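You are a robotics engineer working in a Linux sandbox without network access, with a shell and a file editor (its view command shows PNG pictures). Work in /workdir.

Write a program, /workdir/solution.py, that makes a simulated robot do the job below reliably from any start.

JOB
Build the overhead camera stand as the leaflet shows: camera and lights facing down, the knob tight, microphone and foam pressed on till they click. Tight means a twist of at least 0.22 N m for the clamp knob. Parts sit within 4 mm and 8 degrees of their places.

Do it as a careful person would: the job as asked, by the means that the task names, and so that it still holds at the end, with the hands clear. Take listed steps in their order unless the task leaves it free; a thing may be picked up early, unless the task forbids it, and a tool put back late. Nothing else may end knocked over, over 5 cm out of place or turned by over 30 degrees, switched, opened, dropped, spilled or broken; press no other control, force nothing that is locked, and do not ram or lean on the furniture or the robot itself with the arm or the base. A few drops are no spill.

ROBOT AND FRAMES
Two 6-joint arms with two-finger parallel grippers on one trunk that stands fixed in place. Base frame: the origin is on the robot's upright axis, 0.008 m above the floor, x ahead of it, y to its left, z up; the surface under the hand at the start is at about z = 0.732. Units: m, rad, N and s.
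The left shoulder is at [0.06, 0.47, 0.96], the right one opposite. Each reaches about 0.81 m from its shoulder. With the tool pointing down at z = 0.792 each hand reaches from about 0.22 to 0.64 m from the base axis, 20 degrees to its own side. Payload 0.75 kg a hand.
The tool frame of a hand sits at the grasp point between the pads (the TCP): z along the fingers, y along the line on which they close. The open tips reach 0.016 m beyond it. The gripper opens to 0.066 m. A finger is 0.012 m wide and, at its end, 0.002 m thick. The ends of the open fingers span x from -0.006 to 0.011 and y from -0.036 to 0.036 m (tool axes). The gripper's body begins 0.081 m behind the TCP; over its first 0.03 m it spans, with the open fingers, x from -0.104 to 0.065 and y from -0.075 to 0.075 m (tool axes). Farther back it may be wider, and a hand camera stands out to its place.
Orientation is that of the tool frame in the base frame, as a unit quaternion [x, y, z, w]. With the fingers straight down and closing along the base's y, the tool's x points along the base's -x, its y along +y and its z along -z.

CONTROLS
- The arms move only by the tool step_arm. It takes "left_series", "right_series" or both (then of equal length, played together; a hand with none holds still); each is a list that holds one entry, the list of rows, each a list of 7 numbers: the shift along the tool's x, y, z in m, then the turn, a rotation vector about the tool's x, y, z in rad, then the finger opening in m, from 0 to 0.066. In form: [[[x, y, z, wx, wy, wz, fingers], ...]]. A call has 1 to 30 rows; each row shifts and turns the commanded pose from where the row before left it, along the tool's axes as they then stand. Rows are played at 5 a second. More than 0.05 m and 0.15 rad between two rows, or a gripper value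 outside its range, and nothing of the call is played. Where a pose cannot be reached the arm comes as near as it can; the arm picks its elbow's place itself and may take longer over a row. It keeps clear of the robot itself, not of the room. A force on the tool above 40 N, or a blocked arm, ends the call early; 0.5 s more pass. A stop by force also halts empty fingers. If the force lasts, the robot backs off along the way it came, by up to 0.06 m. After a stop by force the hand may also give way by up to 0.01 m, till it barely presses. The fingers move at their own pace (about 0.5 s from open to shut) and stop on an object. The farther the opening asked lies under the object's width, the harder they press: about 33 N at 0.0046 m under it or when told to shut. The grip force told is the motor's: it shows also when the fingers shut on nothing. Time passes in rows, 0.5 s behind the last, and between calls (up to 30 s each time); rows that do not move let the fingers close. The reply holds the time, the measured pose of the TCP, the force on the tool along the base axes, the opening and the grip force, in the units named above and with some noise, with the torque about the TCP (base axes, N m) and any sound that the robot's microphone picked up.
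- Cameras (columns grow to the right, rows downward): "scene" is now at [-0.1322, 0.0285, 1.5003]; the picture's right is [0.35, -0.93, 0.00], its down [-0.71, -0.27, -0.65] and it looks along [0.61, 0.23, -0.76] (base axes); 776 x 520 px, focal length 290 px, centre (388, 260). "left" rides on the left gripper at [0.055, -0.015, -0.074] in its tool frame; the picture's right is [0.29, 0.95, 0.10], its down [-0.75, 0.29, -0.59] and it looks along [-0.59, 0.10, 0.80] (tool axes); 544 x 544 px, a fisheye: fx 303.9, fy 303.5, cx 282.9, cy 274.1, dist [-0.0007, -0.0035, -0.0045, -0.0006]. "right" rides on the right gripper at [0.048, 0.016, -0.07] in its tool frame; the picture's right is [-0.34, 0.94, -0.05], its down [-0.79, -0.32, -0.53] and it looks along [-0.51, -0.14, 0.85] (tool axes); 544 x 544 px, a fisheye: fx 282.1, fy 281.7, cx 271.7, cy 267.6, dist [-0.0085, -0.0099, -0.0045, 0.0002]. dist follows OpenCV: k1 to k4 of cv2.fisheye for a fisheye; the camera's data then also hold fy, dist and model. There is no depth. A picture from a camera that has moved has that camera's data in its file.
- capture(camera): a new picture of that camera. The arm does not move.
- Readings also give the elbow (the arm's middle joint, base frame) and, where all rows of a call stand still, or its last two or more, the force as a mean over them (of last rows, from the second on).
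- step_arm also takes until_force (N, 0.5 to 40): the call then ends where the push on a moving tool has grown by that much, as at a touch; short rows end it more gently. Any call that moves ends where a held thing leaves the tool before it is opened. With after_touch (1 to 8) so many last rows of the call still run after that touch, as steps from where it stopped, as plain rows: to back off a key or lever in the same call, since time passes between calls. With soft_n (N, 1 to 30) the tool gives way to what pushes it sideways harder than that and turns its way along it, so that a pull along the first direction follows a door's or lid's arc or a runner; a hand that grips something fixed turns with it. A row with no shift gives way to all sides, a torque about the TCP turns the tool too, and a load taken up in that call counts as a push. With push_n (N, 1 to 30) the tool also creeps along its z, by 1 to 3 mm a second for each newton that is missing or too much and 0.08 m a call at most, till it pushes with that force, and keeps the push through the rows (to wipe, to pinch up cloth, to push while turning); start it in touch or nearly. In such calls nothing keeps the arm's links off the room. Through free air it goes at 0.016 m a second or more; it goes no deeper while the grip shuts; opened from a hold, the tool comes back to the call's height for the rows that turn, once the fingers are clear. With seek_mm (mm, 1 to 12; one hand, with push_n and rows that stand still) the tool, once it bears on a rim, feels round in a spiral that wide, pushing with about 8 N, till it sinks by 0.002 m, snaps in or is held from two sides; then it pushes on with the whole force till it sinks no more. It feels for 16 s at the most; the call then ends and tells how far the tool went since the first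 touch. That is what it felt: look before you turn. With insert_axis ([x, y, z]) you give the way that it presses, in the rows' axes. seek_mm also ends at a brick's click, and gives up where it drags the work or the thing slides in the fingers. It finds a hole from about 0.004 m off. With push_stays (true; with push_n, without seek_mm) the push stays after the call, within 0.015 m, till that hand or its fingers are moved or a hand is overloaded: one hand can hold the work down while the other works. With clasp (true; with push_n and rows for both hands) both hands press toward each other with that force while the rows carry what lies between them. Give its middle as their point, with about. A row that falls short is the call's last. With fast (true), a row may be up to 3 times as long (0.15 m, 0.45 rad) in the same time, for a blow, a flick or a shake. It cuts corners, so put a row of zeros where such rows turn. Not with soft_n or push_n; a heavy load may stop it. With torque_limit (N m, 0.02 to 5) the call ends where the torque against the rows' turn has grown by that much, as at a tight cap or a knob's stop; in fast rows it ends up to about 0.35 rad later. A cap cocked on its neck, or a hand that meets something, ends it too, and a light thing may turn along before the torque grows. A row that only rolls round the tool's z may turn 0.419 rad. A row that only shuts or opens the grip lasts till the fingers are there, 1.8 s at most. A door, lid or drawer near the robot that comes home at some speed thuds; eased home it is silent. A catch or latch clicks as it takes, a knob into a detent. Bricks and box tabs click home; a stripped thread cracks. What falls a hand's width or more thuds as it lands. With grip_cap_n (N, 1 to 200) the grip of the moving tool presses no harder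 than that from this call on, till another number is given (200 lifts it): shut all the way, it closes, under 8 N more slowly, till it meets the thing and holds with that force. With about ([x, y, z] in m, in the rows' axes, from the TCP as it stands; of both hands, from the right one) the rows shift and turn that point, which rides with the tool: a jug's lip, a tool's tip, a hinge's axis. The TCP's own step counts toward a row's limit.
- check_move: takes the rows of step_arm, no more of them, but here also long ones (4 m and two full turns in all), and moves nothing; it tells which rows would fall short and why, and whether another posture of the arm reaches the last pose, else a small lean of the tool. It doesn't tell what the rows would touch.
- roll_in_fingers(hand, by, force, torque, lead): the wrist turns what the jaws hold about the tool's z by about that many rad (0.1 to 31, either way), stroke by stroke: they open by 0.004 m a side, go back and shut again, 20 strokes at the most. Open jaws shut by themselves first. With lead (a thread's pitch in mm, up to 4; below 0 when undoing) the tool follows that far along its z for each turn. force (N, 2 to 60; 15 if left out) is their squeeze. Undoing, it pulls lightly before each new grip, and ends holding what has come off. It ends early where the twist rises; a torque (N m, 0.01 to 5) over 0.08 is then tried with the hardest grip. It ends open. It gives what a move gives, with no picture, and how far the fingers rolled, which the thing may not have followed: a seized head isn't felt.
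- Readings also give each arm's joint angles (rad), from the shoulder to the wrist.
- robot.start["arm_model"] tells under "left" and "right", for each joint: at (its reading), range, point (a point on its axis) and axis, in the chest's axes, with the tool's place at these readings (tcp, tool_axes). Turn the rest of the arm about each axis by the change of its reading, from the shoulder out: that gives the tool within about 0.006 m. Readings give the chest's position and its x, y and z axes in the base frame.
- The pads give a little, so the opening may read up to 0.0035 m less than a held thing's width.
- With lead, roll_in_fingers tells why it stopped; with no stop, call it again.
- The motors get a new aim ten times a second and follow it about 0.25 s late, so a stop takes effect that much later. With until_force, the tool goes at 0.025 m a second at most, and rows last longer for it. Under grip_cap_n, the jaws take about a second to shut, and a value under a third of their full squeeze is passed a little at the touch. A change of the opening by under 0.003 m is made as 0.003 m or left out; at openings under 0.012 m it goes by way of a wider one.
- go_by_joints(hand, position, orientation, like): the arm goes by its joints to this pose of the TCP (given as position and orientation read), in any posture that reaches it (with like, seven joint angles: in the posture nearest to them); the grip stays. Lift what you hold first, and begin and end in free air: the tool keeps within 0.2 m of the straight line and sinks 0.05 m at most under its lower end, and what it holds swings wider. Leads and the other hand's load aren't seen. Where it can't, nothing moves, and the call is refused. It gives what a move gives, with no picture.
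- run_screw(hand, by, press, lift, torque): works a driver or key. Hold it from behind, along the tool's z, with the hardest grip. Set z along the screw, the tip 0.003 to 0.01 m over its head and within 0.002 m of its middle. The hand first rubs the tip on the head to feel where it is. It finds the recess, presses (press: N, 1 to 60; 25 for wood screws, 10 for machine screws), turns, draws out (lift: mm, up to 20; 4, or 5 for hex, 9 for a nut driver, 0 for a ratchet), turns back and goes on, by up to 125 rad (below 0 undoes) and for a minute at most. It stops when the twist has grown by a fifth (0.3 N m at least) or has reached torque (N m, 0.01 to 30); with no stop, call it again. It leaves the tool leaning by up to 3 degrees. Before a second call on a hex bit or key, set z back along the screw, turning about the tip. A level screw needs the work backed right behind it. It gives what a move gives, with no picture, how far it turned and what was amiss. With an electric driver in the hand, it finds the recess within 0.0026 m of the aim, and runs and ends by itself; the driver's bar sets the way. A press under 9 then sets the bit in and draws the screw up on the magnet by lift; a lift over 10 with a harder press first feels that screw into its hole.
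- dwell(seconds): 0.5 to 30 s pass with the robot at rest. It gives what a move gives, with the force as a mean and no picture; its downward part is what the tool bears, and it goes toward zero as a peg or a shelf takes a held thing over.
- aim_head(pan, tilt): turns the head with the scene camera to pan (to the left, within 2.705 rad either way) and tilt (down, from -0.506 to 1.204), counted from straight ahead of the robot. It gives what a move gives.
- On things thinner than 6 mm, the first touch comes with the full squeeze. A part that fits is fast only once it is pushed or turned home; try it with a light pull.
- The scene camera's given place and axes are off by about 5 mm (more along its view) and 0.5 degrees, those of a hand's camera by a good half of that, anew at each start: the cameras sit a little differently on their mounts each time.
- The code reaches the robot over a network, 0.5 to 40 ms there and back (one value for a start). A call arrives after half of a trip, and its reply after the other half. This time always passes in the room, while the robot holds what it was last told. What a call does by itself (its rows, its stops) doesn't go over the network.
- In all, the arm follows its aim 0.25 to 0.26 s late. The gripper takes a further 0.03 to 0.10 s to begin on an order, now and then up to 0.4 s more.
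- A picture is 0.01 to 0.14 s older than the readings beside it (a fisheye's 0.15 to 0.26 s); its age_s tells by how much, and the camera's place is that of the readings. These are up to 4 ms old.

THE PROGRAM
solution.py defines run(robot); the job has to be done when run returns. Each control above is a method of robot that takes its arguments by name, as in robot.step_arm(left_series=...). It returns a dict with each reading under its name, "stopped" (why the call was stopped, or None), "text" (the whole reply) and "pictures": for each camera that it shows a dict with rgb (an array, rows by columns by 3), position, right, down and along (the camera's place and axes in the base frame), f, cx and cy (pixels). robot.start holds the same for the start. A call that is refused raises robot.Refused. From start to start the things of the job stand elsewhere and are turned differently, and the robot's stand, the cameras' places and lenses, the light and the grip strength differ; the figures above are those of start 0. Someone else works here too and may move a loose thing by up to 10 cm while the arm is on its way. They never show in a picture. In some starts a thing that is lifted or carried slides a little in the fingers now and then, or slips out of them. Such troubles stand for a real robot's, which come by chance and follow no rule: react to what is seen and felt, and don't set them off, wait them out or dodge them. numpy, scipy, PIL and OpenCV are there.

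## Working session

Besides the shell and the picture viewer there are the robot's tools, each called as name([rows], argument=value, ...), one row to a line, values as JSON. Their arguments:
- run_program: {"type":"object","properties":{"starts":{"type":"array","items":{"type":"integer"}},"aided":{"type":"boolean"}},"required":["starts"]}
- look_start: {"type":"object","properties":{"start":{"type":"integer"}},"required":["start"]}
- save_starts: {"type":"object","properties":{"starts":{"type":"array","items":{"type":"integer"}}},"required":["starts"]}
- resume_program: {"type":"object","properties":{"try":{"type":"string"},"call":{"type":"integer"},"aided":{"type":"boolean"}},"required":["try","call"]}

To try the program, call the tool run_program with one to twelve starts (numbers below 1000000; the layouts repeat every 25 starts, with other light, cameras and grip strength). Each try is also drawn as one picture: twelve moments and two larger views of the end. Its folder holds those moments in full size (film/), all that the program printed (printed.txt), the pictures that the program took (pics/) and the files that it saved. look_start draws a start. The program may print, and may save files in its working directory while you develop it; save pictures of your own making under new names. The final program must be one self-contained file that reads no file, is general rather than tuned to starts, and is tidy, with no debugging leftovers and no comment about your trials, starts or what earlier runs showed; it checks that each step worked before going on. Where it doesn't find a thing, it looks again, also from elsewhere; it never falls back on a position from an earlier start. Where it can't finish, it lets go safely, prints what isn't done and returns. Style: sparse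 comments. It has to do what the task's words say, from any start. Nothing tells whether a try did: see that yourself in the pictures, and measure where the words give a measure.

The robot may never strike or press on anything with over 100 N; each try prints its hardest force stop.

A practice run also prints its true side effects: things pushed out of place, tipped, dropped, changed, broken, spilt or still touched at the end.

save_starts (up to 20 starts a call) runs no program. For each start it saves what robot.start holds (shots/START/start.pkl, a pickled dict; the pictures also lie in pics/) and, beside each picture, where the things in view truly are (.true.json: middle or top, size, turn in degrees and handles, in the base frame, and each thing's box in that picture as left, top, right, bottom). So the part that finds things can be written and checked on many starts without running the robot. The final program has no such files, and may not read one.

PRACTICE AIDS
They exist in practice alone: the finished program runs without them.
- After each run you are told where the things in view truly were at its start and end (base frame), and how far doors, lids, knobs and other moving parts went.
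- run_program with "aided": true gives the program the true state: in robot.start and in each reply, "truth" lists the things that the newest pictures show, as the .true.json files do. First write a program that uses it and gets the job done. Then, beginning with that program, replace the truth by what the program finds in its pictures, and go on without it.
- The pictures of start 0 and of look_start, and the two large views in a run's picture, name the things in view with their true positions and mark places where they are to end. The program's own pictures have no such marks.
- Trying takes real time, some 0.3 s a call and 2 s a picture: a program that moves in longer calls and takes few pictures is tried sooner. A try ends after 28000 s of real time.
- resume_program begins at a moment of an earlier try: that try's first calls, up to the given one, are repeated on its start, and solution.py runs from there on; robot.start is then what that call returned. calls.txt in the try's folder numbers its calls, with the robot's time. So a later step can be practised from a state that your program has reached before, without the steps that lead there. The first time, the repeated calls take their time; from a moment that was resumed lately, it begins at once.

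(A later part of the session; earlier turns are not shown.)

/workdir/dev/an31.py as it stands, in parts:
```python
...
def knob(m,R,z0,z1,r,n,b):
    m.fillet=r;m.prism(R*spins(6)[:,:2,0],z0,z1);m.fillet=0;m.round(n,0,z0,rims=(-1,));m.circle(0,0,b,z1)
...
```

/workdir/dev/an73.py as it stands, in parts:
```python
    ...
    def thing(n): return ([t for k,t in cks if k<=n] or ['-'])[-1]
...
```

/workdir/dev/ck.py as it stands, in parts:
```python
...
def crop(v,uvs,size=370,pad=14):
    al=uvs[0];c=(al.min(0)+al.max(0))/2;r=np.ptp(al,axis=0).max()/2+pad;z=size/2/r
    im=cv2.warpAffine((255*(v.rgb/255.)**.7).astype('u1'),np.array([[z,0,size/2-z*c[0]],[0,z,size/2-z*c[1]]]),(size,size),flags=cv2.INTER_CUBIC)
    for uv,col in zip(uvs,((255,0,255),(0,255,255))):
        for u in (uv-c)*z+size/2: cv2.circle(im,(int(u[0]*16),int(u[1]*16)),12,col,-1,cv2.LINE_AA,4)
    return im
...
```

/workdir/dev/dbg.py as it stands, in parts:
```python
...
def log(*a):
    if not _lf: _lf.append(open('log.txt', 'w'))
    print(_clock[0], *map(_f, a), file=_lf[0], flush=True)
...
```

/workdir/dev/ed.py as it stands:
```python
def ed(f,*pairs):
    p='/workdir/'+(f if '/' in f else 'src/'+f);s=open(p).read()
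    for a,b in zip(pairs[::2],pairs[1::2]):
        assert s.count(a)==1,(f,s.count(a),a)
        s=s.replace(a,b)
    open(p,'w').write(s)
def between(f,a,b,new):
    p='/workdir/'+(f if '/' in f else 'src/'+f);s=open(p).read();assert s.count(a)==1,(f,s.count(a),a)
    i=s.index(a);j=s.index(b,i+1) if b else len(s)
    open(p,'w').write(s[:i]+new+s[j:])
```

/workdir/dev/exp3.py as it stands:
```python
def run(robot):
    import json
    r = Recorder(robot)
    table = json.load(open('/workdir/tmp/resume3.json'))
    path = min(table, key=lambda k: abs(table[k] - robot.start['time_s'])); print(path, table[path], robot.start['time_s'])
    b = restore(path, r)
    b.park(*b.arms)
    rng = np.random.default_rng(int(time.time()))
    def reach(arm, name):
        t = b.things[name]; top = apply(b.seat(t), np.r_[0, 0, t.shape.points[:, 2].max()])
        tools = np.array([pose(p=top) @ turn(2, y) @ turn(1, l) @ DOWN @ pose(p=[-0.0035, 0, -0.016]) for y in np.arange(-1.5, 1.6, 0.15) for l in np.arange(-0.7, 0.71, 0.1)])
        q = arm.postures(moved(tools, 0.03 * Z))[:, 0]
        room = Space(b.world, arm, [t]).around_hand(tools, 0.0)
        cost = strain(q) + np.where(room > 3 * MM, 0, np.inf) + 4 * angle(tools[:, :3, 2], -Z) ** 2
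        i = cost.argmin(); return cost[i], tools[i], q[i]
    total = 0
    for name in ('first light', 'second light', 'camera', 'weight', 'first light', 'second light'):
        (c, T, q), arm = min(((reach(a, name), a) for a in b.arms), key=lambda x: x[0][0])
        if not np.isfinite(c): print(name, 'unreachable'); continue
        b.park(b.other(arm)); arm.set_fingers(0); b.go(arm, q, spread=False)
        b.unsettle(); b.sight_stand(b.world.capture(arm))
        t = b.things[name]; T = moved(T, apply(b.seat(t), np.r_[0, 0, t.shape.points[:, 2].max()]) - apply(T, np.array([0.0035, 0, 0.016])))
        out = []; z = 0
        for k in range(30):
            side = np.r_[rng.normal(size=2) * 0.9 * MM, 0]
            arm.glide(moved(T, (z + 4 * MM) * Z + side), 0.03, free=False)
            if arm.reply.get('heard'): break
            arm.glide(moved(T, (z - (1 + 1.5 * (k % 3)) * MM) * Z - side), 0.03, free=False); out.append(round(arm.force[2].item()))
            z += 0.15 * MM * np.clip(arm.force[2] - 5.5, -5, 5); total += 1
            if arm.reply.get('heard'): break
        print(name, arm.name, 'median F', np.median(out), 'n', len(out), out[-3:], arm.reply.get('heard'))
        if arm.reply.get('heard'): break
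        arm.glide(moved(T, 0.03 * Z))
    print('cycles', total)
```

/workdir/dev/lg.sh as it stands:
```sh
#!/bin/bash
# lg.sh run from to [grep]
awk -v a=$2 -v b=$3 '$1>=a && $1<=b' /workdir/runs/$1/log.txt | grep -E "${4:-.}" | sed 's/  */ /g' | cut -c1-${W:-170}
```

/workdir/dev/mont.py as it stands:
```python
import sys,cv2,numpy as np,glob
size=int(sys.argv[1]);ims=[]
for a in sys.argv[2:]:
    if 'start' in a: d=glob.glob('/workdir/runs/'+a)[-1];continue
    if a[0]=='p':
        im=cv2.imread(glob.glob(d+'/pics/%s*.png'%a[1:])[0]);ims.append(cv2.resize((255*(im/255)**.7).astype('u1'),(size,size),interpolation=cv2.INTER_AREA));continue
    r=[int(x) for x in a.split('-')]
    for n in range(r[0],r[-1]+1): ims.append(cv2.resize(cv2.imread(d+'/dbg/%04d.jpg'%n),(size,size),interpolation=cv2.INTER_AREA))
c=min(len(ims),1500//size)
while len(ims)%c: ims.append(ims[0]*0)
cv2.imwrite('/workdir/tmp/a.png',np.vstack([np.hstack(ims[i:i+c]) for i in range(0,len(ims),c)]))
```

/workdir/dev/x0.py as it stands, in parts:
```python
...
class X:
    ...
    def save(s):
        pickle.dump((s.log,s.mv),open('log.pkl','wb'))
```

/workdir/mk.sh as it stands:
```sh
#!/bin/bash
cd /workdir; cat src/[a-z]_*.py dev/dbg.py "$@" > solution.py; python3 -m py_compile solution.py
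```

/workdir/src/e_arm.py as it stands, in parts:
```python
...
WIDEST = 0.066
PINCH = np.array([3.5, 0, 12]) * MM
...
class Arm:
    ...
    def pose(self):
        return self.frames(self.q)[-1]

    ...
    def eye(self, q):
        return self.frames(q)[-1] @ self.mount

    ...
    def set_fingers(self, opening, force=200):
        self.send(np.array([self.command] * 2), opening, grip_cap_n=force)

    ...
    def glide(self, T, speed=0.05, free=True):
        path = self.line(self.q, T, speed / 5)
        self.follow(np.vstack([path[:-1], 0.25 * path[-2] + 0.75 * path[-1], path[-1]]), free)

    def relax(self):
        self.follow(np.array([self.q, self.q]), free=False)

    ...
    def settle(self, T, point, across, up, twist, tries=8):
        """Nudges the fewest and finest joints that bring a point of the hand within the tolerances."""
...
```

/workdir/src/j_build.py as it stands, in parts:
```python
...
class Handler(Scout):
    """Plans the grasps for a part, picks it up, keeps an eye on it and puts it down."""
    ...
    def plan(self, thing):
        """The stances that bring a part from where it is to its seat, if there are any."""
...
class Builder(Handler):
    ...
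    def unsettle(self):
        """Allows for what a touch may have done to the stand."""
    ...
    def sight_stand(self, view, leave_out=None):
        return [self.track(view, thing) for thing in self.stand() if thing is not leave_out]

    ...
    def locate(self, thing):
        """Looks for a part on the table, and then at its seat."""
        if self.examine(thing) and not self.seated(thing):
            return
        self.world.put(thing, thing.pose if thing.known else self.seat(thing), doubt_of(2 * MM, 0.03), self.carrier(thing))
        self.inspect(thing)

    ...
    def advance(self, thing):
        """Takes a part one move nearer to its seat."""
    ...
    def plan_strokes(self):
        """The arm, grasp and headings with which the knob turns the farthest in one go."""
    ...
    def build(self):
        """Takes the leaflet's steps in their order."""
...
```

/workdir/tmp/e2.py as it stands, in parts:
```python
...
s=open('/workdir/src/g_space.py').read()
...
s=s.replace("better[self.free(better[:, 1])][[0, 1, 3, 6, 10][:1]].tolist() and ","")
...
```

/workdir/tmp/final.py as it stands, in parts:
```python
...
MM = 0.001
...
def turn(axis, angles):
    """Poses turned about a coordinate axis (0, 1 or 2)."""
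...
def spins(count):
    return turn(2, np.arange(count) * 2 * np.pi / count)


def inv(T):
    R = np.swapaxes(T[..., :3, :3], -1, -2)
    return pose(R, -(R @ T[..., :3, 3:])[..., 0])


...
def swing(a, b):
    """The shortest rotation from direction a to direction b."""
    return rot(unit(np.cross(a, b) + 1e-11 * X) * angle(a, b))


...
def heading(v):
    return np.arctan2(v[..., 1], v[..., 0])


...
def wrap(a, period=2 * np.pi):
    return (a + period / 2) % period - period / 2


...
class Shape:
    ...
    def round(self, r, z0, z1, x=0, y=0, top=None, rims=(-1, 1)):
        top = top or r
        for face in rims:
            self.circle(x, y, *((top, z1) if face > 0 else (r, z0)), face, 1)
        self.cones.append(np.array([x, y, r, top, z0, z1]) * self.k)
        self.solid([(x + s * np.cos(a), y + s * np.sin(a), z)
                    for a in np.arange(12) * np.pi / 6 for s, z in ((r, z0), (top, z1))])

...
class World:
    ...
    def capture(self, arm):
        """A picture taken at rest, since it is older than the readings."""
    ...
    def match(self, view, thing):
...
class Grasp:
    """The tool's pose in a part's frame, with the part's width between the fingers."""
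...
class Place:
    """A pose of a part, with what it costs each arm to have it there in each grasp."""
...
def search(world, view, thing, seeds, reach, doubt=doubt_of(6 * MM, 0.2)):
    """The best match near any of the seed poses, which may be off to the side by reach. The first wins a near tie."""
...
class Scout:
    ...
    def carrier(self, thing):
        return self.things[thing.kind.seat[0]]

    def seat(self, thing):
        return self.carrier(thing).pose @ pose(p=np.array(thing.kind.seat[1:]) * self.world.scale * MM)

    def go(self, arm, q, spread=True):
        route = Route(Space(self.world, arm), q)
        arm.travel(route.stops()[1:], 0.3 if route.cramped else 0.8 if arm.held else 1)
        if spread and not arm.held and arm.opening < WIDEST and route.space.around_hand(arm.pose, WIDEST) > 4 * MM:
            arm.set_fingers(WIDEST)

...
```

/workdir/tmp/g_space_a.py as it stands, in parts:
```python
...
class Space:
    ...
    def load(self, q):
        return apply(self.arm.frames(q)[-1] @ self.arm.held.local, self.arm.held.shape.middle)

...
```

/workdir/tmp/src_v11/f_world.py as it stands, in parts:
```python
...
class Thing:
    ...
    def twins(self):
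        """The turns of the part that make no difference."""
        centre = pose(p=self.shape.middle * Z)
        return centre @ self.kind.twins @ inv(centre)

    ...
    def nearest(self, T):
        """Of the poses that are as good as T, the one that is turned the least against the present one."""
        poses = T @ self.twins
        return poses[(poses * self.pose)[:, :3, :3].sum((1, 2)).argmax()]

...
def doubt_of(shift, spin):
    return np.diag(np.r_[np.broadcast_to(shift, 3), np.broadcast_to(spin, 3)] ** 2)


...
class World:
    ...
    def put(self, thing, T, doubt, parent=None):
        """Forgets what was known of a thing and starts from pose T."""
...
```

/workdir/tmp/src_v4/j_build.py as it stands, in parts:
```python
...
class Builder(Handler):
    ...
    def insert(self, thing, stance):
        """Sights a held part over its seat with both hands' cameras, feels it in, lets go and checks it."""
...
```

```bash
cd /workdir && W=200 dev/lg.sh 047_start162 1140 2200 'plan|=====|TROUBLE|EVENT|misfit|recognise.*ok' | awk 'NR%1==0' | cut -c1-210 | grep -v "misfit \(battery\|weight\)" | tail -60; echo; W=200 dev/lg.sh 047_start193 1120 2200 'plan|=====|TROUBLE|EVENT|recognise.*ok' | cut -c1-210 | tail -40; cat runs/047_start162/printed.txt runs/047_start193/printed.txt
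```

```text
1140 EVENT thud, thud None
1147 EVENT snap None
1153 misfit microphone 0.5 0.1 0.9
1153 misfit microphone 0.5 0.1 0.9
1153 ===== foam t 1702 cpu 197
1160 see 970 r foam recognise foot 1 ok 0.69 n73 s0 [-0.1 0.6 1.3 -5.6 -0.2 2.1]
1164 misfit foam 465.1 -231.7 1.1
1164 plan foam ((right [0.459 -0.351 0.737] lean 37 w 23 1.6) (right [0.399 0.109 0.970] lean 38 w 23 1.9))
1177 in hand vs plan [0.3 -0.5 -0.4 1.2 -0.4 1.3]
1177 plan foam ((right [0.399 0.109 0.970] lean 38 w 23 2))
1182 TROUBLE the foam or its place has shifted
1187 ===== foam t 1751 cpu 203
1187 plan foam ((right [0.336 -0.143 0.746] lean 13 w 23 0.3) (left [0.336 -0.143 0.746] lean 30 w 23 1.3) (left [0.399 0.110 0.970] lean 30 w 23 1.1))
1192 TROUBLE the foam or its place has shifted
1197 ===== foam t 1774 cpu 209
1213 see 995 r foam recognise foot 7 ok 0.79 n73 s0 [-0.0 0.4 0.8 -12.2 -3.5 0.1]
1217 misfit foam 192.2 -225.5 0.8
1217 plan foam ((right [0.405 -0.082 0.745] lean 37 w 23 1.6) (right [0.399 0.110 0.970] lean 38 w 23 2.1))
1233 in hand vs plan [-0.4 0.3 -0.3 1.4 1.9 0.1]
1233 plan foam ((right [0.398 0.110 0.970] lean 38 w 23 2.1))
1264 EVENT snap None
1270 misfit foam 0.0 -0.0 0.4
1270 misfit foam 0.0 -0.0 0.4
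1286 misfit camera 1.0 0.1 0.4
1364 see 1327 r first light recognise foot 5 ok 0.76 n154 s0 
1406 see 1353 l second light recognise foot 5 ok 0.66 n60 s0 
1406 ===== first light t 2114 cpu 271
1412 see 1354 r first light recognise foot 6 ok 0.75 n151 s0 [0.2 -0.8 0.0 1.7 0.4 5.3]
1416 misfit first light 271.9 -145.1 60.1
1416 plan first light ((right [0.384 -0.238 0.757] lean 30 w 39 0.9) (right [0.366 0.034 0.900] lean 29 w 39 0.9))
1430 in hand vs plan [-0.2 0.2 0.1 2.1 3.7 1.2]
1430 plan first light ((right [0.366 0.034 0.900] lean 29 w 39 0.9))
1455 misfit first light 0.8 -0.2 0.6
1455 misfit first light 0.8 -0.2 0.6
1455 ===== second light t 2183 cpu 279
1567 see 1487 l second light recognise foot 5 ok 0.70 n65 s0 
1571 see 1489 l second light recognise foot -3 ok 0.56 n46 s0 [-6.7 4.7 -1.2 -20.3 -16.0 -3.4]
1575 misfit second light 161.2 -142.3 101.8
1575 plan second light ()
1575 TROUBLE no grasp brings it to its place
1577 ===== second light t 2412 cpu 349
1581 see 1494 l second light recognise foot -0 ok 0.54 n46 s0 [3.7 3.0 -0.3 14.4 72.2 0.9]
1585 misfit second light 165.0 -140.9 97.6
1585 plan second light ()
1585 TROUBLE no grasp brings it to its place
1587 ===== second light t 2446 cpu 371
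1632 see 1519 l second light recognise foot 7 ok 0.62 n64 s0 
1817 ===== second light t 2855 cpu 470
1903 see 1691 r second light recognise foot 1 ok 0.66 n55 s0 
1985 see 1733 l second light recognise foot 5 ok 0.72 n63 s0 
1989 see 1735 l second light recognise foot -4 ok 0.60 n48 s0 [-10.1 3.8 -1.2 -19.2 -17.5 -4.6]
1993 misfit second light 162.3 -143.6 101.0
1993 plan second light ()
1993 TROUBLE no grasp brings it to its place
1995 ===== second light t 3178 cpu 559
2184 ===== END t 3502 cpu 629

1122 EVENT thud, thud, thud None
1123 EVENT thud None
1131 EVENT snap None
1137 ===== foam t 1818 cpu 258
1144 see 953 r foam recognise foot 8 ok 0.75 n72 s0 [0.4 -0.2 1.7 -5.8 0.6 0.1]
1148 plan foam ((left [0.372 -0.132 0.741] lean 30 w 23 2.1) (left [0.451 0.151 0.966] lean 29 w 23 0.9))
1165 in hand vs plan [-0.8 1.6 -1.0 3.0 4.5 4.8]
1165 plan foam ((left [0.451 0.151 0.966] lean 29 w 23 0.9))
1186 EVENT snap None
1284 see 1271 l first light recognise foot 4 ok 0.64 n80 s0 
1312 see 1287 l second light recognise foot -3 ok 0.71 n181 s0 
1312 ===== first light t 2136 cpu 309
1333 see 1297 l first light recognise foot 176 ok 0.67 n70 s0 
1353 see 1307 l first light recognise foot 190 ok 0.67 n73 s0 
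1453 see 1358 l first light recognise foot 4 ok 0.63 n112 s0 
1459 see 1359 r first light recognise foot -9 ok 0.55 n108 s0 [-5.7 22.0 -0.4 5.5 34.9 5.4]
1463 plan first light ()
1463 TROUBLE no grasp brings it to its place
1465 ===== first light t 2431 cpu 382
1469 see 1361 r first light recognise foot -11 ok 0.50 n91 s0 [-4.0 -2.3 -0.5 -31.8 -13.8 -8.1]
1513 see 1386 l first light recognise foot 11 ok 0.63 n57 s0 
1700 ===== first light t 2887 cpu 484
1814 see 1555 l first light recognise foot 5 ok 0.62 n112 s0 
1820 see 1556 r first light recognise foot -9 ok 0.54 n107 s0 [6.5 22.2 -0.8 20.8 16.5 -91.5]
1940 see 1611 l first light recognise foot 5 ok 0.64 n112 s0 
1946 see 1612 r first light recognise foot -4 ok 0.63 n107 s0 [6.7 19.0 0.3 192.5 177.0 22.5]
1950 see 1614 r first light recognise foot -0 ok 0.63 n59 s0 
2133 ===== END t 3716 cpu 679
Stopped: the second light isn't mounted: it can't be found.
Not done: second light.
Stopped: the first light isn't mounted: it can't be found.
Not done: first light, second light.
```

```bash
cd /workdir && cat dev/ends.py; python3 - <<'E'
from PIL import Image
import glob
ims=[]
for r in ('047_start162','047_start193'):
    im=Image.open('/workdir/runs/%s/film.png'%r); print(im.size, sorted(glob.glob('/workdir/runs/%s/film/*'%r))[-3:])
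E
```

```text
import sys,glob,os,cv2,numpy as np,json
ims=[]
for r in sorted(glob.glob('/workdir/runs/'+sys.argv[1]),key=lambda r:int(r.split('start')[1]))[slice(*eval(sys.argv[2])) if len(sys.argv)>2 else slice(None)]:
    for c in('left','right'):
        F=sorted(glob.glob(r+'/pics/*_%s.png'%c),key=lambda f:int(os.path.basename(f).split('_')[0]))
        best=None
        for f in F[-4:]:
            im=cv2.imread(f);b,g,rr=np.moveaxis(im.astype(float),2,0)
            m=(b>1.5*rr+10)|(g>1.4*rr+10)&(g>1.2*b)|(rr>2.6*g+10)
            m[:60]=m[-60:]=0;m[:,:60]=m[:,-60:]=0
            if best is None or m.sum()>=.9*best[0]: best=m.sum(),im,m
        _,im,m=best;v,u=np.nonzero(m);c0=np.clip([int(np.mean(np.percentile(u,[3,97]))),int(np.mean(np.percentile(v,[1,99])))],190,354)
        im=(255*(im[c0[1]-190:c0[1]+190,c0[0]-190:c0[0]+190]/255.)**.75).astype('u1');cv2.putText(im,r.split('start')[1]+c[0],(4,18),0,.6,(0,255,255),2);ims.append(im)
while len(ims)%4: ims.append(ims[0]*0)
cv2.imwrite('/workdir/tmp/%s.png'%(sys.argv[3] if len(sys.argv)>3 else 'a'),np.vstack([np.hstack(ims[i:i+4]) for i in range(0,len(ims),4)]))
(1280, 1000) ['/workdir/runs/047_start162/film/09_2863s.png', '/workdir/runs/047_start162/film/10_3185s.png', '/workdir/runs/047_start162/film/11_3502s.png']
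(1280, 1000) ['/workdir/runs/047_start193/film/09_2825s.png', '/workdir/runs/047_start193/film/10_3307s.png', '/workdir/runs/047_start193/film/11_3716s.png']
```

```bash
cd /workdir && python3 - <<'E'
from PIL import Image
out=Image.new('RGB',(1280,920))
for k,r in enumerate(('047_start162','047_start193')):
    im=Image.open('/workdir/runs/%s/film.png'%r); out.paste(im.crop((0,540,1280,1000)),(0,460*k))
out.save('tmp/b.png')
E
python3 dev/mont.py 350 047_start162 1353 1487 1489 1494 && cp tmp/a.png tmp/c.png; python3 dev/mont.py 350 047_start193 1271 1287 1297 1307 1358 1359 1386 1614; python3 - <<'E'
from PIL import Image
a,c=Image.open('/workdir/tmp/a.png'),Image.open('/workdir/tmp/c.png');o=Image.new('RGB',(max(a.width,c.width),a.height+c.height));o.paste(c,(0,0));o.paste(a,(0,c.height));o.save('/workdir/tmp/a.png')
E
```

```text
(no output)
```

View /workdir/tmp/b.png

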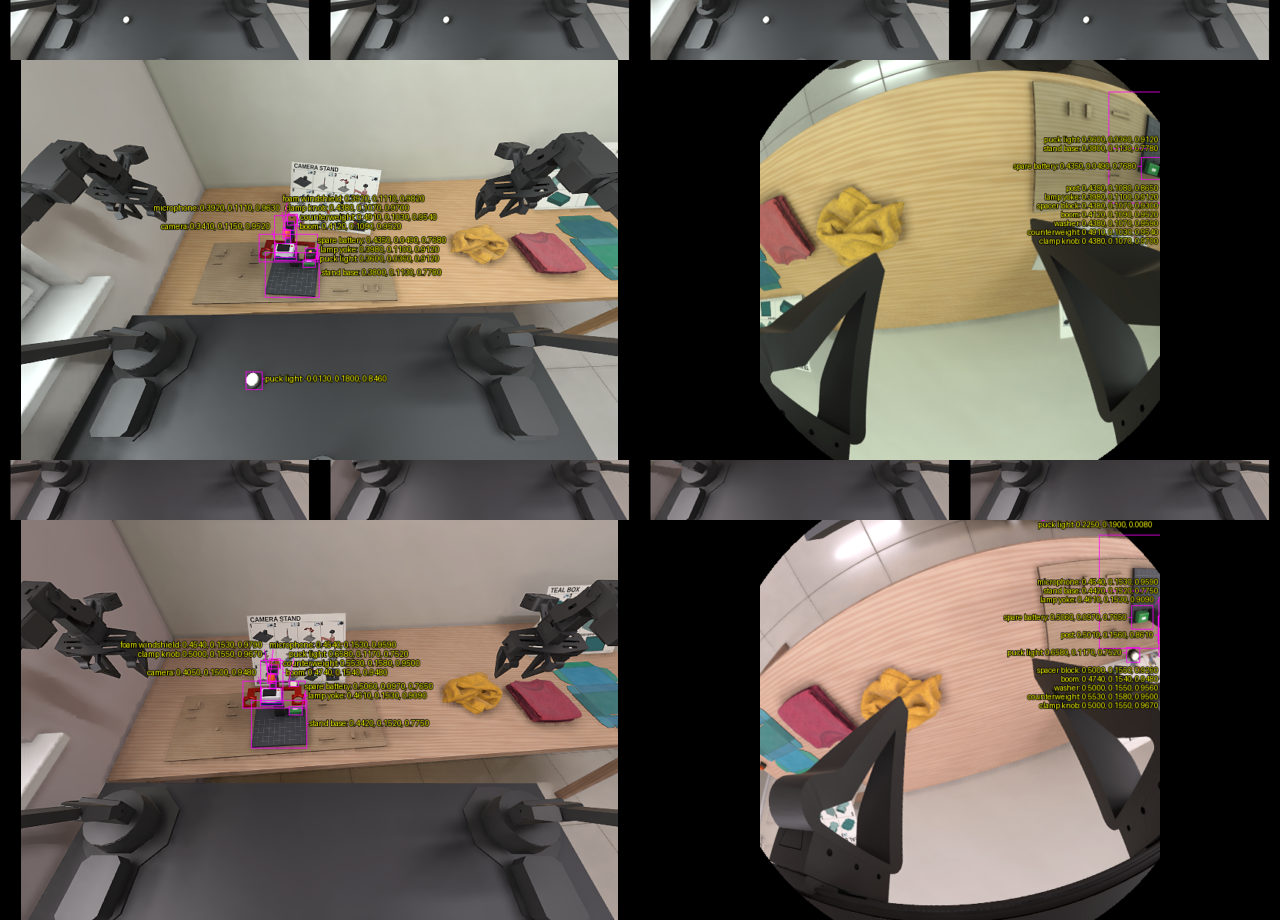

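View /workdir/tmp/a.png

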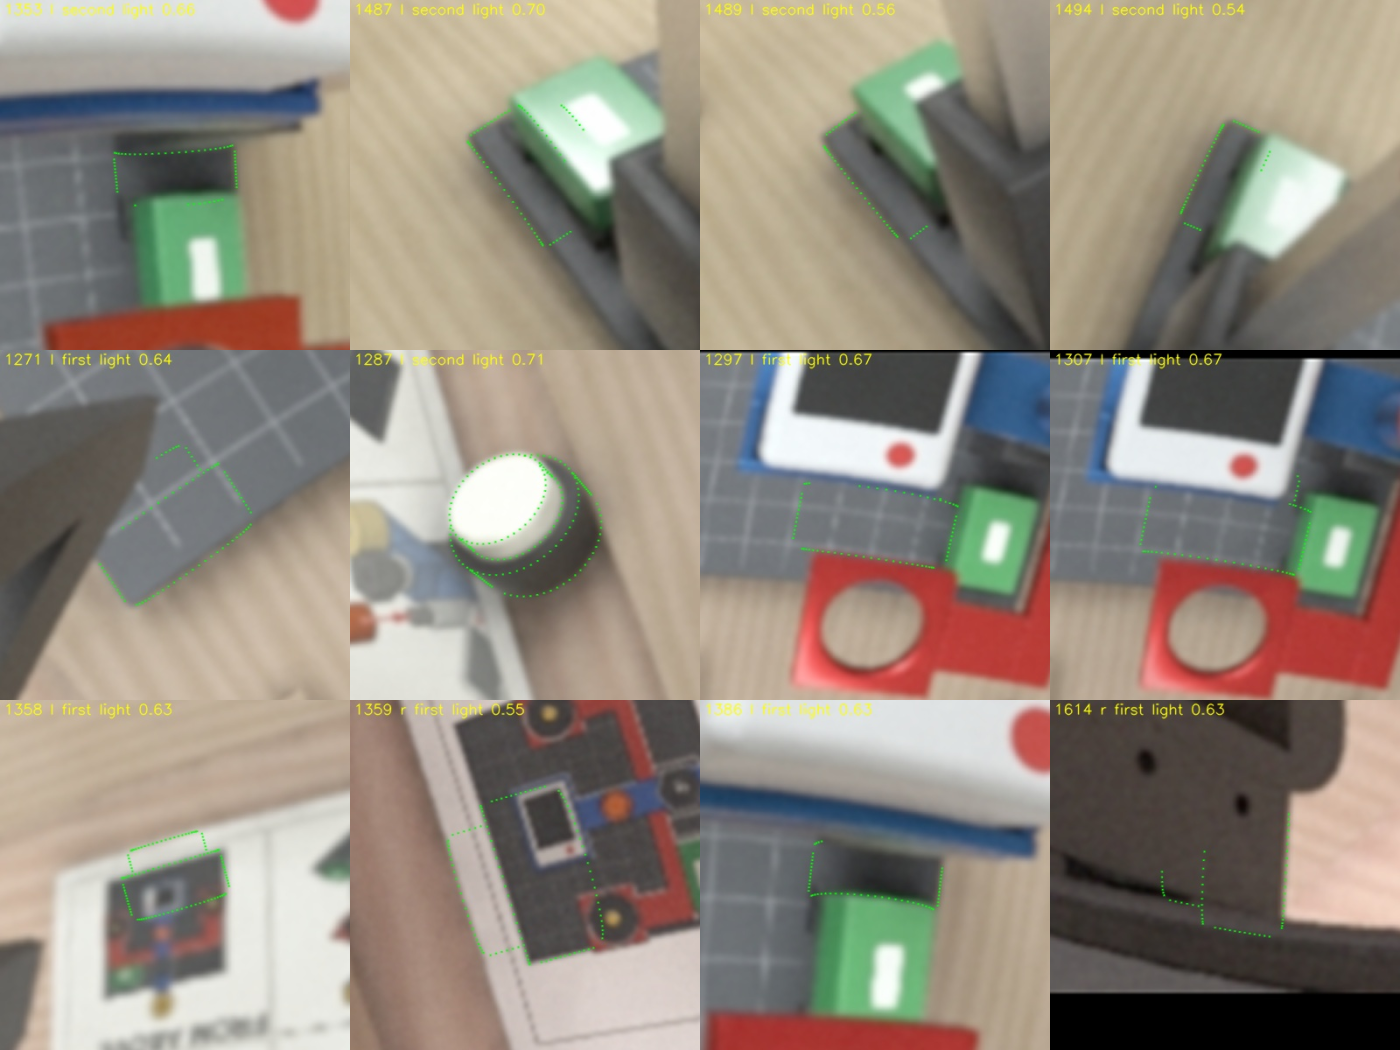

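```bash
cd /workdir && for r in runs/03[1-6]_* runs/04[37]_*; do s=${r##*start}; l=$(grep "torques" $r/log.txt | tail -1 | sed 's/.*torques//; s/F.*//' | tr -d '()[]' | awk '{printf "%s |", $1; for(i=(NF>8?NF-6:2);i<=NF;i++) printf " %s",$i}'); sc=$(grep -o "prepared: scale [0-9.]*" $r/log.txt | awk '{print $3}'); n=$(grep -c "torques" $r/log.txt); echo "$((s%25)) ${r#runs/} $sc n$n $l"; done | sort -n | awk '$1==18||$1==12||$1==10||$1==7||$1==4||$1==14||$1==5||$1==13'
```

```text
4 031_start79 0.9778 n0 
4 036_start129 0.9759 n0 
4 047_start154 0.976 n18 0.09172 | 0 1 0 7 37 48
5 032_start105 0.9276 n0 
5 036_start130 0.9266 n0 
5 043_start155 0.9252 n28 0.09529 | 0 19 2 53
7 031_start82 0.9537 n0 
7 035_start107 0.9519 n0 
7 047_start157 0.9522 n12 0.08147 | -2 -1 2 1 2 13 40
10 032_start110 0.9481 n0 
10 036_start135 0.9511 n0 
10 047_start160 0.9488 n6 0.0835 | -1 4 -1 1 8 35 45
12 036_start137 0.9658 n0 
12 047_start162 0.9645 n8 0.07896 | -3 -3 3 14 15 3 50
13 032_start113 0.9896 n0 
13 035_start113 0.9896 n0 
13 047_start163 0.9885 n17 0.09597 | 0 4 -1 37 50
14 031_start89 0.9766 n0 
14 035_start89 0.9771 n0 
14 047_start164 0.9761 n16 0.08731 | 0 3 5 27 32 50
18 031_start93 0.9635 n0 
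18 035_start93 0.9644 n0 
18 036_start143 0.9624 n0 
18 043_start168 0.9628 n7 0.08959 | -1 6 0 1 6 33 41
18 047_start193 0.9622 n7 0.08842 | 4 1 0 0 8 31 41
```

```bash
cd /workdir && python3 - <<'E'
import sys; sys.path.insert(0,'dev')
from ed import *
ed('dev/exp3.py', """    total = 0
    for name in ('first light', 'second light', 'camera', 'weight', 'first light', 'second light'):
""", """    total = 0
    how = json.load(open('/workdir/tmp/how.json')); print(how)
    if how.get('turn'):
        arm, grasp, yaws, q = b.plan_strokes(); k = len(yaws) - 1 if how['turn'] > 0 else 0
        b.go(arm, q[k]); b.unsettle(); b.sight_stand(b.world.capture(arm))
        aim = lambda yaw, h=0: pose(swing(Z, b.things['post'].pose[:3, 2]), b.knob.pose[:3, 3] + h * Z) @ turn(2, yaw) @ grasp
        k = min(range(len(yaws))[-11:] if how['turn'] > 0 else range(11), key=lambda i: abs(wrap(6 * (yaws[i] - heading(b.knob.pose[:3, 0])))))
        arm.glide(aim(yaws[k], 0.012)); arm.glide(aim(yaws[k])); arm.settle(aim(yaws[k]), PINCH, 0.7 * MM, 1.5 * MM, 0.015, 3); arm.set_fingers(0); ts = []
        for d in np.linspace(0, how['turn'], 1 + int(abs(how['turn']) / 0.049))[1:]:
            arm.glide(aim(yaws[k] + d, -MM), 0.06, free=False); ts.append(round(100 * (arm.torque + np.cross(arm.pose[:3, 3] - b.knob.middle, arm.force))[2]))
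        print('torques', ts, arm.width); arm.relax(); arm.set_fingers(WIDEST); arm.glide(aim(yaws[k] + d, 0.03))
    for name in how['on']:
""")
E
./mk.sh dev/exp3.py; echo '{"on":["camera","first light","second light","camera","first light","second light"]}' > tmp/how.json
```

```text
(no output)
```

resume_program(try="047_start193", call=1073)

```text
start 193: the program ran to its end; ended at 1749 s after 13 calls; force stops 0; side effects: stand lamp0 on the floor; stand camera is still touched; picture: runs/053_start193/film.png
truly, at the start (base frame, m): stand base middle [0.442, 0.152, 0.775], turned -86.0 degrees; post middle [0.578, 0.15, 0.752], turned -79.0 degrees; lamp yoke middle [0.564, 0.509, 0.753], turned -71.0 degrees; spacer block middle [0.31, -0.052, 0.741], turned -92.0 degrees; boom middle [0.472, -0.015, 0.765], turned 86.0 degrees; washer middle [0.432, 0.38, 0.751], turned -82.0 degrees; counterweight middle [0.414, 0.3, 0.751], turned -67.0 degrees; camera middle [0.489, -0.105, 0.756], turned -131.0 degrees; puck light middle [0.417, 0.502, 0.756], turned -162.0 degrees; puck light middle [0.316, 0.373, 0.756], turned 8.0 degrees; spare battery middle [0.628, -0.078, 0.751], turned 34.0 degrees; clamp knob middle [0.336, 0.519, 0.752], turned -113.0 degrees; microphone middle [0.657, -0.266, 0.743], turned -167.0 degrees; foam windshield middle [0.377, -0.131, 0.754], turned -143.0 degrees; camera stand board middle [0.483, 0.161, 0.743], turned -85.0 degrees
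truly, at the end (base frame, m): stand base middle [0.443, 0.151, 0.775], turned -87.0 degrees; post middle [0.502, 0.155, 0.861], turned -87.0 degrees; lamp yoke middle [0.461, 0.152, 0.909], turned -87.0 degrees; spacer block middle [0.501, 0.154, 0.926], turned -86.0 degrees; boom middle [0.475, 0.152, 0.948], turned -86.0 degrees; washer middle [0.501, 0.154, 0.956], turned -21.0 degrees; counterweight middle [0.554, 0.157, 0.95], turned 25.0 degrees; camera middle [0.404, 0.147, 0.948], turned -86.0 degrees; puck light middle [-0.088, 0.465, 0.052], turned 166.0 degrees; puck light middle [0.426, 0.078, 0.908], turned 128.0 degrees; spare battery middle [0.506, 0.096, 0.765], turned 94.0 degrees; clamp knob middle [0.5, 0.154, 0.967], turned -158.0 degrees; microphone middle [0.657, -0.266, 0.743], turned -167.0 degrees; foam windshield middle [0.377, -0.131, 0.754], turned -143.0 degrees; camera stand board middle [0.483, 0.161, 0.743], turned -85.0 degrees; camera stand leaflet middle [0.768, 0.093, 0.858], turned -87.0 degrees
/workdir/runs/047_start193/ck/1073.pkl 1728 1728.1
{'on': ['camera', 'first light', 'second light', 'camera', 'first light', 'second light']}
camera left median F 8.0 n 3 [5, 8, 11] thud, thud
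cycles 3
```

```bash
cd /workdir && echo '{"turn":1.2,"on":["camera","first light","second light","camera"]}' > tmp/how.json
```

```text
(no output)
```

resume_program(try="047_start193", call=1073)

```text
start 193: the program ran to its end; ended at 1801 s after 49 calls; force stops 0; side effects: stand lamp0 on the floor; stand camera is still touched; stand lamp1 is still touched; picture: runs/054_start193/film.png
truly, at the start (base frame, m): stand base middle [0.442, 0.152, 0.775], turned -86.0 degrees; post middle [0.578, 0.15, 0.752], turned -79.0 degrees; lamp yoke middle [0.564, 0.509, 0.753], turned -71.0 degrees; spacer block middle [0.31, -0.052, 0.741], turned -92.0 degrees; boom middle [0.472, -0.015, 0.765], turned 86.0 degrees; washer middle [0.432, 0.38, 0.751], turned -82.0 degrees; counterweight middle [0.414, 0.3, 0.751], turned -67.0 degrees; camera middle [0.489, -0.105, 0.756], turned -131.0 degrees; puck light middle [0.417, 0.502, 0.756], turned -162.0 degrees; puck light middle [0.316, 0.373, 0.756], turned 8.0 degrees; spare battery middle [0.628, -0.078, 0.751], turned 34.0 degrees; clamp knob middle [0.336, 0.519, 0.752], turned -113.0 degrees; microphone middle [0.657, -0.266, 0.743], turned -167.0 degrees; foam windshield middle [0.377, -0.131, 0.754], turned -143.0 degrees; camera stand board middle [0.483, 0.161, 0.743], turned -85.0 degrees
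truly, at the end (base frame, m): stand base middle [0.442, 0.152, 0.775], turned -86.0 degrees; post middle [0.501, 0.156, 0.861], turned -87.0 degrees; lamp yoke middle [0.462, 0.155, 0.908], turned -88.0 degrees; spacer block middle [0.502, 0.156, 0.926], turned -87.0 degrees; boom middle [0.475, 0.155, 0.948], turned -87.0 degrees; washer middle [0.502, 0.156, 0.956], turned -21.0 degrees; counterweight middle [0.555, 0.159, 0.95], turned 20.0 degrees; camera middle [0.406, 0.151, 0.947], turned -87.0 degrees; puck light middle [0.964, 0.455, 0.793], turned 5.0 degrees; puck light middle [0.079, -0.069, 0.855], turned 98.0 degrees; spare battery middle [0.506, 0.097, 0.765], turned 94.0 degrees; clamp knob middle [0.501, 0.156, 0.967], turned -106.0 degrees; microphone middle [0.657, -0.266, 0.743], turned -167.0 degrees; foam windshield middle [0.377, -0.131, 0.754], turned -143.0 degrees; camera stand board middle [0.483, 0.161, 0.743], turned -85.0 degrees; camera stand leaflet middle [0.768, 0.093, 0.858], turned -87.0 degrees
/workdir/runs/047_start193/ck/1073.pkl 1728 1728.1
{'turn': 1.2, 'on': ['camera', 'first light', 'second light', 'camera']}
torques [-22, -18, -10, -43, -39, -35, -35, -26, -20, -24, -23, -20, -13, -15, -13, -10, -13, -14, -10, -10, -11, -6, -12, -12] 0.0292
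camera left median F 3.0 n 3 [1, 3, 7] thud, thud, thud, thud
cycles 3
```

```bash
cd /workdir && python3 - <<'E'
import sys,json,re; sys.path.insert(0,'dev')
from ed import *
ed('dev/exp3.py', """    if how.get('turn'):
""", """    if 'twins' in how:
        _goals, _rate, _mount = Handler.goals, Place.rate, Builder.mount
        def goals(self, thing):
            out = _goals(self, thing)
            for p in out: p.only = how['twins'].get(thing.name)
            return out
        def rate(self, *a):
            c = _rate(self, *a)
            if getattr(self, 'only', None) is not None: c[:, [i for i in range(c.shape[1]) if i not in self.only]] = np.inf
            return c
        def mount(self, thing):
            if thing.name == 'microphone': raise StopIteration
            if thing.name in how['twins']:
                k = how['twins'].pop(thing.name); self.locate(thing); st = self.plan(thing); net = np.eye(4)
                for s1, s2 in zip(st[::2], st[1::2]): net = thing.twins[s2.twin] @ inv(thing.twins[s1.twin]) @ net
                print(thing.name, [s.twin for s in st])
                how['wanted'] = thing, turn(2, k * np.pi / 2) @ net
            _mount(self, thing)
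        def mount(self, thing):
            if thing.name == 'microphone': raise StopIteration
            _mount(self, thing)
            for _ in range(abs(how['twins'].get(thing.name, 0))):
                keep = thing.twins; T = thing.nearest(self.seat(thing))
                self.world.put(thing, self.seat(thing) @ turn(2, np.sign(how['twins'][thing.name]) * np.pi / 2), doubt_of(MM, 0.02), self.carrier(thing))
                _g = globals()['grasps_of']
                def grasps4(t, scale, rough): return [Grasp(S @ g.T, g.width, g.cost, g.firm) for g in _g(t, scale, rough) for S in spins(4)]
                globals()['grasps_of'] = grasps4; thing.__dict__['twins'] = keep[:1]; _tw = Thing.twins if hasattr(Thing, 'twins') else None
                if _tw is not None: Thing.twins = property(lambda s: keep[:1] if s is thing else _tw.__get__(s, Thing))
                self.advance(thing); _mount(self, thing)
                globals()['grasps_of'] = _g; thing.__dict__['twins'] = keep
                if _tw is not None: Thing.twins = _tw
        Builder.mount = mount
        try: b.build()
        except StopIteration: pass
    if how.get('turn'):
""")
t=json.load(open('tmp/resume3.json'))
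l=[l for l in open('runs/047_start193/log.txt') if '=====' in l][:5];print(l)
t['/workdir/runs/047_start193/ck/67.pkl']=int(re.search(r' t (\d+)',l[0])[1]);json.dump(t,open('tmp/resume3.json','w'))
E
./mk.sh dev/exp3.py; echo '{"twins":{"post":1,"spacer":1},"on":["camera","first light","second light","camera"]}' > tmp/how.json; sed -n 1,110p src/f_world.py
```

```text
['67 ===== post t 117 cpu 29\n', '141 ===== yoke t 218 cpu 39\n', '226 ===== spacer t 329 cpu 56\n', '246 ===== spacer t 366 cpu 60\n', '324 ===== boom t 469 cpu 68\n']


# ---------------------------------------------------------------- what is known

class Thing:
    def __init__(self, name, kind):
        self.name, self.kind = name, kind
        self.parent, self.local, self.shape, self.size = None, None, None, 1.0
        self.tried, self.trail, self.score, self.clicked = [], [], 0.0, False

    @property
    def known(self):
        return self.local is not None and (not isinstance(self.parent, Thing) or self.parent.known)

    @property
    def pose(self):
        return self.local if self.parent is None else self.parent.pose @ self.local

    @property
    def middle(self):
        return apply(self.pose, self.shape.middle)

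    @property
    def solids(self):
        return placed(self.shape.solids, self.pose)

    @property
    def squashed(self):
        return self.kind.soft and isinstance(self.parent, Arm) and self.parent.width < 0.85 * self.parent.grasp.width

    @property
    def twins(self):
        """The turns of the part that make no difference."""
        centre = pose(p=self.shape.middle * Z)
        return centre @ self.kind.twins @ inv(centre)

    def rests(self):
        """The rotations in which the part can lie, the steadiest first."""
        pieces = self.shape.corners
        centre = np.average([piece.mean(0) for piece in pieces], 0, [ConvexHull(piece).volume for piece in pieces])
        outline = apply(spins(1 if self.kind.keyed else 24), self.shape.points).reshape(-1, 3)
        planes = np.unique(ConvexHull(outline).equations.round(6), axis=0)
        heights = -(planes[:, :3] @ centre + planes[:, 3])
        steady = (depth_in([planes], centre + heights[:, None] * planes[:, :3]) > -1e-5) & (heights < 3 * heights.min())
        ups = []
        for up in -planes[steady, :3][np.argsort(heights[steady])]:
            if all(angle(self.kind.twins[:, :3, :3] @ up, other).min() > 0.3 for other in ups):
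                ups.append(up)
        return [swing(up, Z) for up in ups] if self.kind.seat else [np.eye(3)]

    def nearest(self, T):
        """Of the poses that are as good as T, the one that is turned the least against the present one."""
        poses = T @ self.twins
        return poses[(poses * self.pose)[:, :3, :3].sum((1, 2)).argmax()]

    def lookalike(self, T):
        """Pose T turned over about the part's first piece, which leaves much of the outline the same."""
        return turned(T, rot(np.pi * T[:3, 0]), apply(T, self.shape.corners[0].mean(0)))

    def mistrust(self, grasp):
        """A cost on grasps like those that were tried already."""
        return sum(1.5 * np.exp(-((self.twins @ T - grasp)[:, :3] ** 2 @ [5, 5, 5, 1e4]).sum(1).min()) for T in self.tried)

    def around(self, point, R):
        """The pose with this rotation that has the part's middle at the point."""
        return pose(R, point - R @ self.shape.middle)

    def rides_on(self, other):
        return self is other or self.parent is other or isinstance(self.parent, Thing) and self.parent.rides_on(other)


def doubt_of(shift, spin):
    return np.diag(np.r_[np.broadcast_to(shift, 3), np.broadcast_to(spin, 3)] ** 2)


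def slab(x, y, z):
    return np.unique(ConvexHull(list(itertools.product(x, y, z))).equations.round(7), axis=0)


SLACK = doubt_of(0.6 * MM, 0.0025)
DECK = slab((-0.4, 0.2), (-0.8, 0.8), (0, 0.92))


class World:
    """A Kalman filter over the arms' errors, the kit's scale and the things' poses on their parents."""

    def __init__(self, robot, arms, things):
        self.robot, self.arms, self.things, self.head = robot, arms, things, Head()
        keys = [(arm, field) for arm in arms for field in ("offsets", "root", "slack", "mount")]
        keys += [(self.head, "mount")] + [(thing, "local") for thing in things]
        self.slot = {key: slice(6 * i + 1, 6 * i + 7) for i, key in enumerate(keys)}
        self.P = np.zeros((6 * len(keys) + 1,) * 2)
        self.P[0, 0] = 0.03 ** 2
        self.scale, self.drawn_scale, self.table_height = 0.97, None, 0.74
        self.last_seen, self.rest = {arm: arm.q for arm in arms}, None
        self.board, self.room = things[0], [DECK, slab((-1, 2), (0.57, 1), (0, 2))]
        for arm in arms:
            self.add((arm, "offsets"), doubt_of([0.02, 0.01, 0.012], [0.045, 0.035, 0.03]))
            self.add((arm, "root"), doubt_of(1.5 * MM, 0.002))
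            self.add((arm, "slack"), SLACK)
            self.add((arm, "mount"), doubt_of(2.6 * MM, 0.006))
        self.redraw()

    def add(self, key, doubt):
        self.P[self.slot[key], self.slot[key]] += doubt

    def redraw(self):
        self.drawn_scale = self.scale
        for thing in self.things:
```

resume_program(try="047_start193", call=67)

```text
start 193: the program ran to its end; ended at 2779 s after 1704 calls; force stops 0; side effects: none; picture: runs/055_start193/film.png
truly, at the start (base frame, m): stand base middle [0.442, 0.152, 0.775], turned -86.0 degrees; post middle [0.578, 0.15, 0.752], turned -79.0 degrees; lamp yoke middle [0.564, 0.509, 0.753], turned -71.0 degrees; spacer block middle [0.31, -0.052, 0.741], turned -92.0 degrees; boom middle [0.472, -0.015, 0.765], turned 86.0 degrees; washer middle [0.432, 0.38, 0.751], turned -82.0 degrees; counterweight middle [0.414, 0.3, 0.751], turned -67.0 degrees; camera middle [0.489, -0.105, 0.756], turned -131.0 degrees; puck light middle [0.417, 0.502, 0.756], turned -162.0 degrees; puck light middle [0.316, 0.373, 0.756], turned 8.0 degrees; spare battery middle [0.628, -0.078, 0.751], turned 34.0 degrees; clamp knob middle [0.336, 0.519, 0.752], turned -113.0 degrees; microphone middle [0.657, -0.266, 0.743], turned -167.0 degrees; foam windshield middle [0.377, -0.131, 0.754], turned -143.0 degrees; camera stand board middle [0.483, 0.161, 0.743], turned -85.0 degrees
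truly, at the end (base frame, m): stand base middle [0.441, 0.151, 0.775], turned -87.0 degrees; post middle [0.5, 0.154, 0.861], turned -177.0 degrees; lamp yoke middle [0.459, 0.151, 0.909], turned -87.0 degrees; spacer block middle [0.499, 0.153, 0.926], turned -88.0 degrees; boom middle [0.473, 0.152, 0.948], turned -87.0 degrees; washer middle [0.5, 0.153, 0.956], turned 70.0 degrees; counterweight middle [0.553, 0.155, 0.95], turned 25.0 degrees; camera middle [0.404, 0.148, 0.948], turned -87.0 degrees; puck light middle [0.424, 0.226, 0.91], turned -145.0 degrees; puck light middle [0.431, 0.072, 0.909], turned -133.0 degrees; spare battery middle [0.503, 0.095, 0.765], turned 92.0 degrees; clamp knob middle [0.499, 0.153, 0.967], turned 178.0 degrees; microphone middle [0.657, -0.266, 0.743], turned -167.0 degrees; foam windshield middle [0.377, -0.132, 0.754], turned -143.0 degrees; camera stand board middle [0.483, 0.161, 0.743], turned -85.0 degrees; camera stand leaflet middle [0.768, 0.093, 0.858], turned -87.0 degrees
/workdir/runs/047_start193/ck/67.pkl 117 116.7
{'twins': {'post': 1, 'spacer': 1}, 'on': ['camera', 'first light', 'second light', 'camera']}
camera left median F 6.0 n 30 [6, 3, 7] None
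first light left median F 4.5 n 30 [1, 8, 2] None
second light left median F 6.0 n 30 [3, 7, 9] None
camera left median F 5.5 n 30 [5, 9, 8] None
cycles 120
```

```bash
cd /workdir && python3 - <<'E'
import glob,json,re
t={}
for r in glob.glob('/workdir/runs/047_*')+glob.glob('/workdir/runs/043_*'):
    for l in open(r+'/log.txt'):
        m=re.match(r'(\d+) ===== microphone t (\d+)',l)
        if m: t[r+'/ck/%s.pkl'%m[1]]=int(m[2]); break
print(sorted((v,k[14:]) for k,v in t.items())); json.dump(t,open('tmp/resume3.json','w'))
E
echo '{"on":["camera","camera","camera","camera"]}' > tmp/how.json
```

```text
[(1536, '043_start166/ck/1035.pkl'), (1596, '047_start162/ck/1073.pkl'), (1698, '043_start150/ck/1113.pkl'), (1728, '047_start193/ck/1073.pkl'), (1738, '047_start157/ck/1108.pkl'), (1788, '043_start165/ck/1214.pkl'), (1797, '047_start164/ck/1142.pkl'), (1824, '047_start154/ck/1187.pkl'), (1871, '047_start160/ck/1192.pkl'), (1909, '047_start163/ck/1242.pkl'), (1968, '043_start152/ck/1304.pkl'), (1997, '043_start158/ck/1213.pkl'), (2031, '043_start171/ck/1230.pkl'), (2039, '043_start167/ck/1286.pkl'), (2083, '047_start159/ck/1436.pkl'), (2158, '043_start155/ck/1408.pkl'), (2172, '047_start169/ck/1395.pkl'), (2181, '047_start153/ck/1378.pkl'), (2358, '043_start170/ck/1548.pkl'), (2401, '043_start161/ck/1658.pkl'), (2470, '043_start156/ck/1584.pkl')]
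```

resume_program(try="047_start162", call=1073)

```text
start 162: the program ran to its end; ended at 1927 s after 266 calls; force stops 0; side effects: none; picture: runs/056_start162/film.png
truly, at the start (base frame, m): stand base middle [0.38, 0.112, 0.778], turned -94.0 degrees; post middle [0.526, 0.078, 0.755], turned -54.0 degrees; lamp yoke middle [0.499, 0.38, 0.763], turned 77.0 degrees; spacer block middle [0.406, 0.255, 0.752], turned 73.0 degrees; boom middle [0.332, -0.238, 0.767], turned -8.0 degrees; washer middle [0.389, 0.326, 0.754], turned -106.0 degrees; counterweight middle [0.324, 0.327, 0.754], turned -37.0 degrees; camera middle [0.559, -0.12, 0.76], turned 71.0 degrees; puck light middle [0.253, 0.44, 0.755], turned -141.0 degrees; puck light middle [0.351, 0.457, 0.759], turned 137.0 degrees; spare battery middle [0.425, -0.073, 0.754], turned 103.0 degrees; clamp knob middle [0.366, 0.392, 0.755], turned 63.0 degrees; microphone middle [0.501, -0.125, 0.754], turned -123.0 degrees; foam windshield middle [0.457, -0.348, 0.75], turned -148.0 degrees; painting t-shirt middle [0.554, -0.704, 0.764], its own corners (two of the hem, then the upper outer ends) [[0.572, -0.711, 0.739], [0.536, -0.654, 0.739], [0.512, -0.619, 0.743], [0.623, -0.775, 0.739]], the middle of its top edge [0.549, -0.59, 0.739], 24% lying open; camera stand board middle [0.423, 0.101, 0.746], turned -89.0 degrees
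truly, at the end (base frame, m): stand base middle [0.38, 0.112, 0.778], turned -94.0 degrees; post middle [0.439, 0.107, 0.865], turned -94.0 degrees; lamp yoke middle [0.399, 0.11, 0.912], turned -94.0 degrees; spacer block middle [0.439, 0.107, 0.93], turned 85.0 degrees; boom middle [0.413, 0.109, 0.952], turned -95.0 degrees; washer middle [0.439, 0.106, 0.959], turned 109.0 degrees; counterweight middle [0.492, 0.102, 0.954], turned 153.0 degrees; camera middle [0.343, 0.114, 0.952], turned -95.0 degrees; puck light middle [0.372, 0.19, 0.913], turned -97.0 degrees; puck light middle [0.36, 0.036, 0.913], turned 142.0 degrees; spare battery middle [0.436, 0.049, 0.768], turned 86.0 degrees; clamp knob middle [0.438, 0.107, 0.97], turned -80.0 degrees; microphone middle [0.502, -0.125, 0.754], turned -123.0 degrees; foam windshield middle [0.457, -0.348, 0.75], turned -148.0 degrees; camera stand board middle [0.423, 0.101, 0.746], turned -89.0 degrees
/workdir/runs/047_start162/ck/1073.pkl 1596 1596.1
{'on': ['camera', 'camera', 'camera', 'camera']}
camera left median F 6.0 n 30 [0, 3, 3] None
camera left median F 5.0 n 30 [5, 2, 9] None
camera left median F 5.5 n 30 [1, 7, 9] None
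camera left median F 4.5 n 30 [1, 3, 10] None
cycles 120
```

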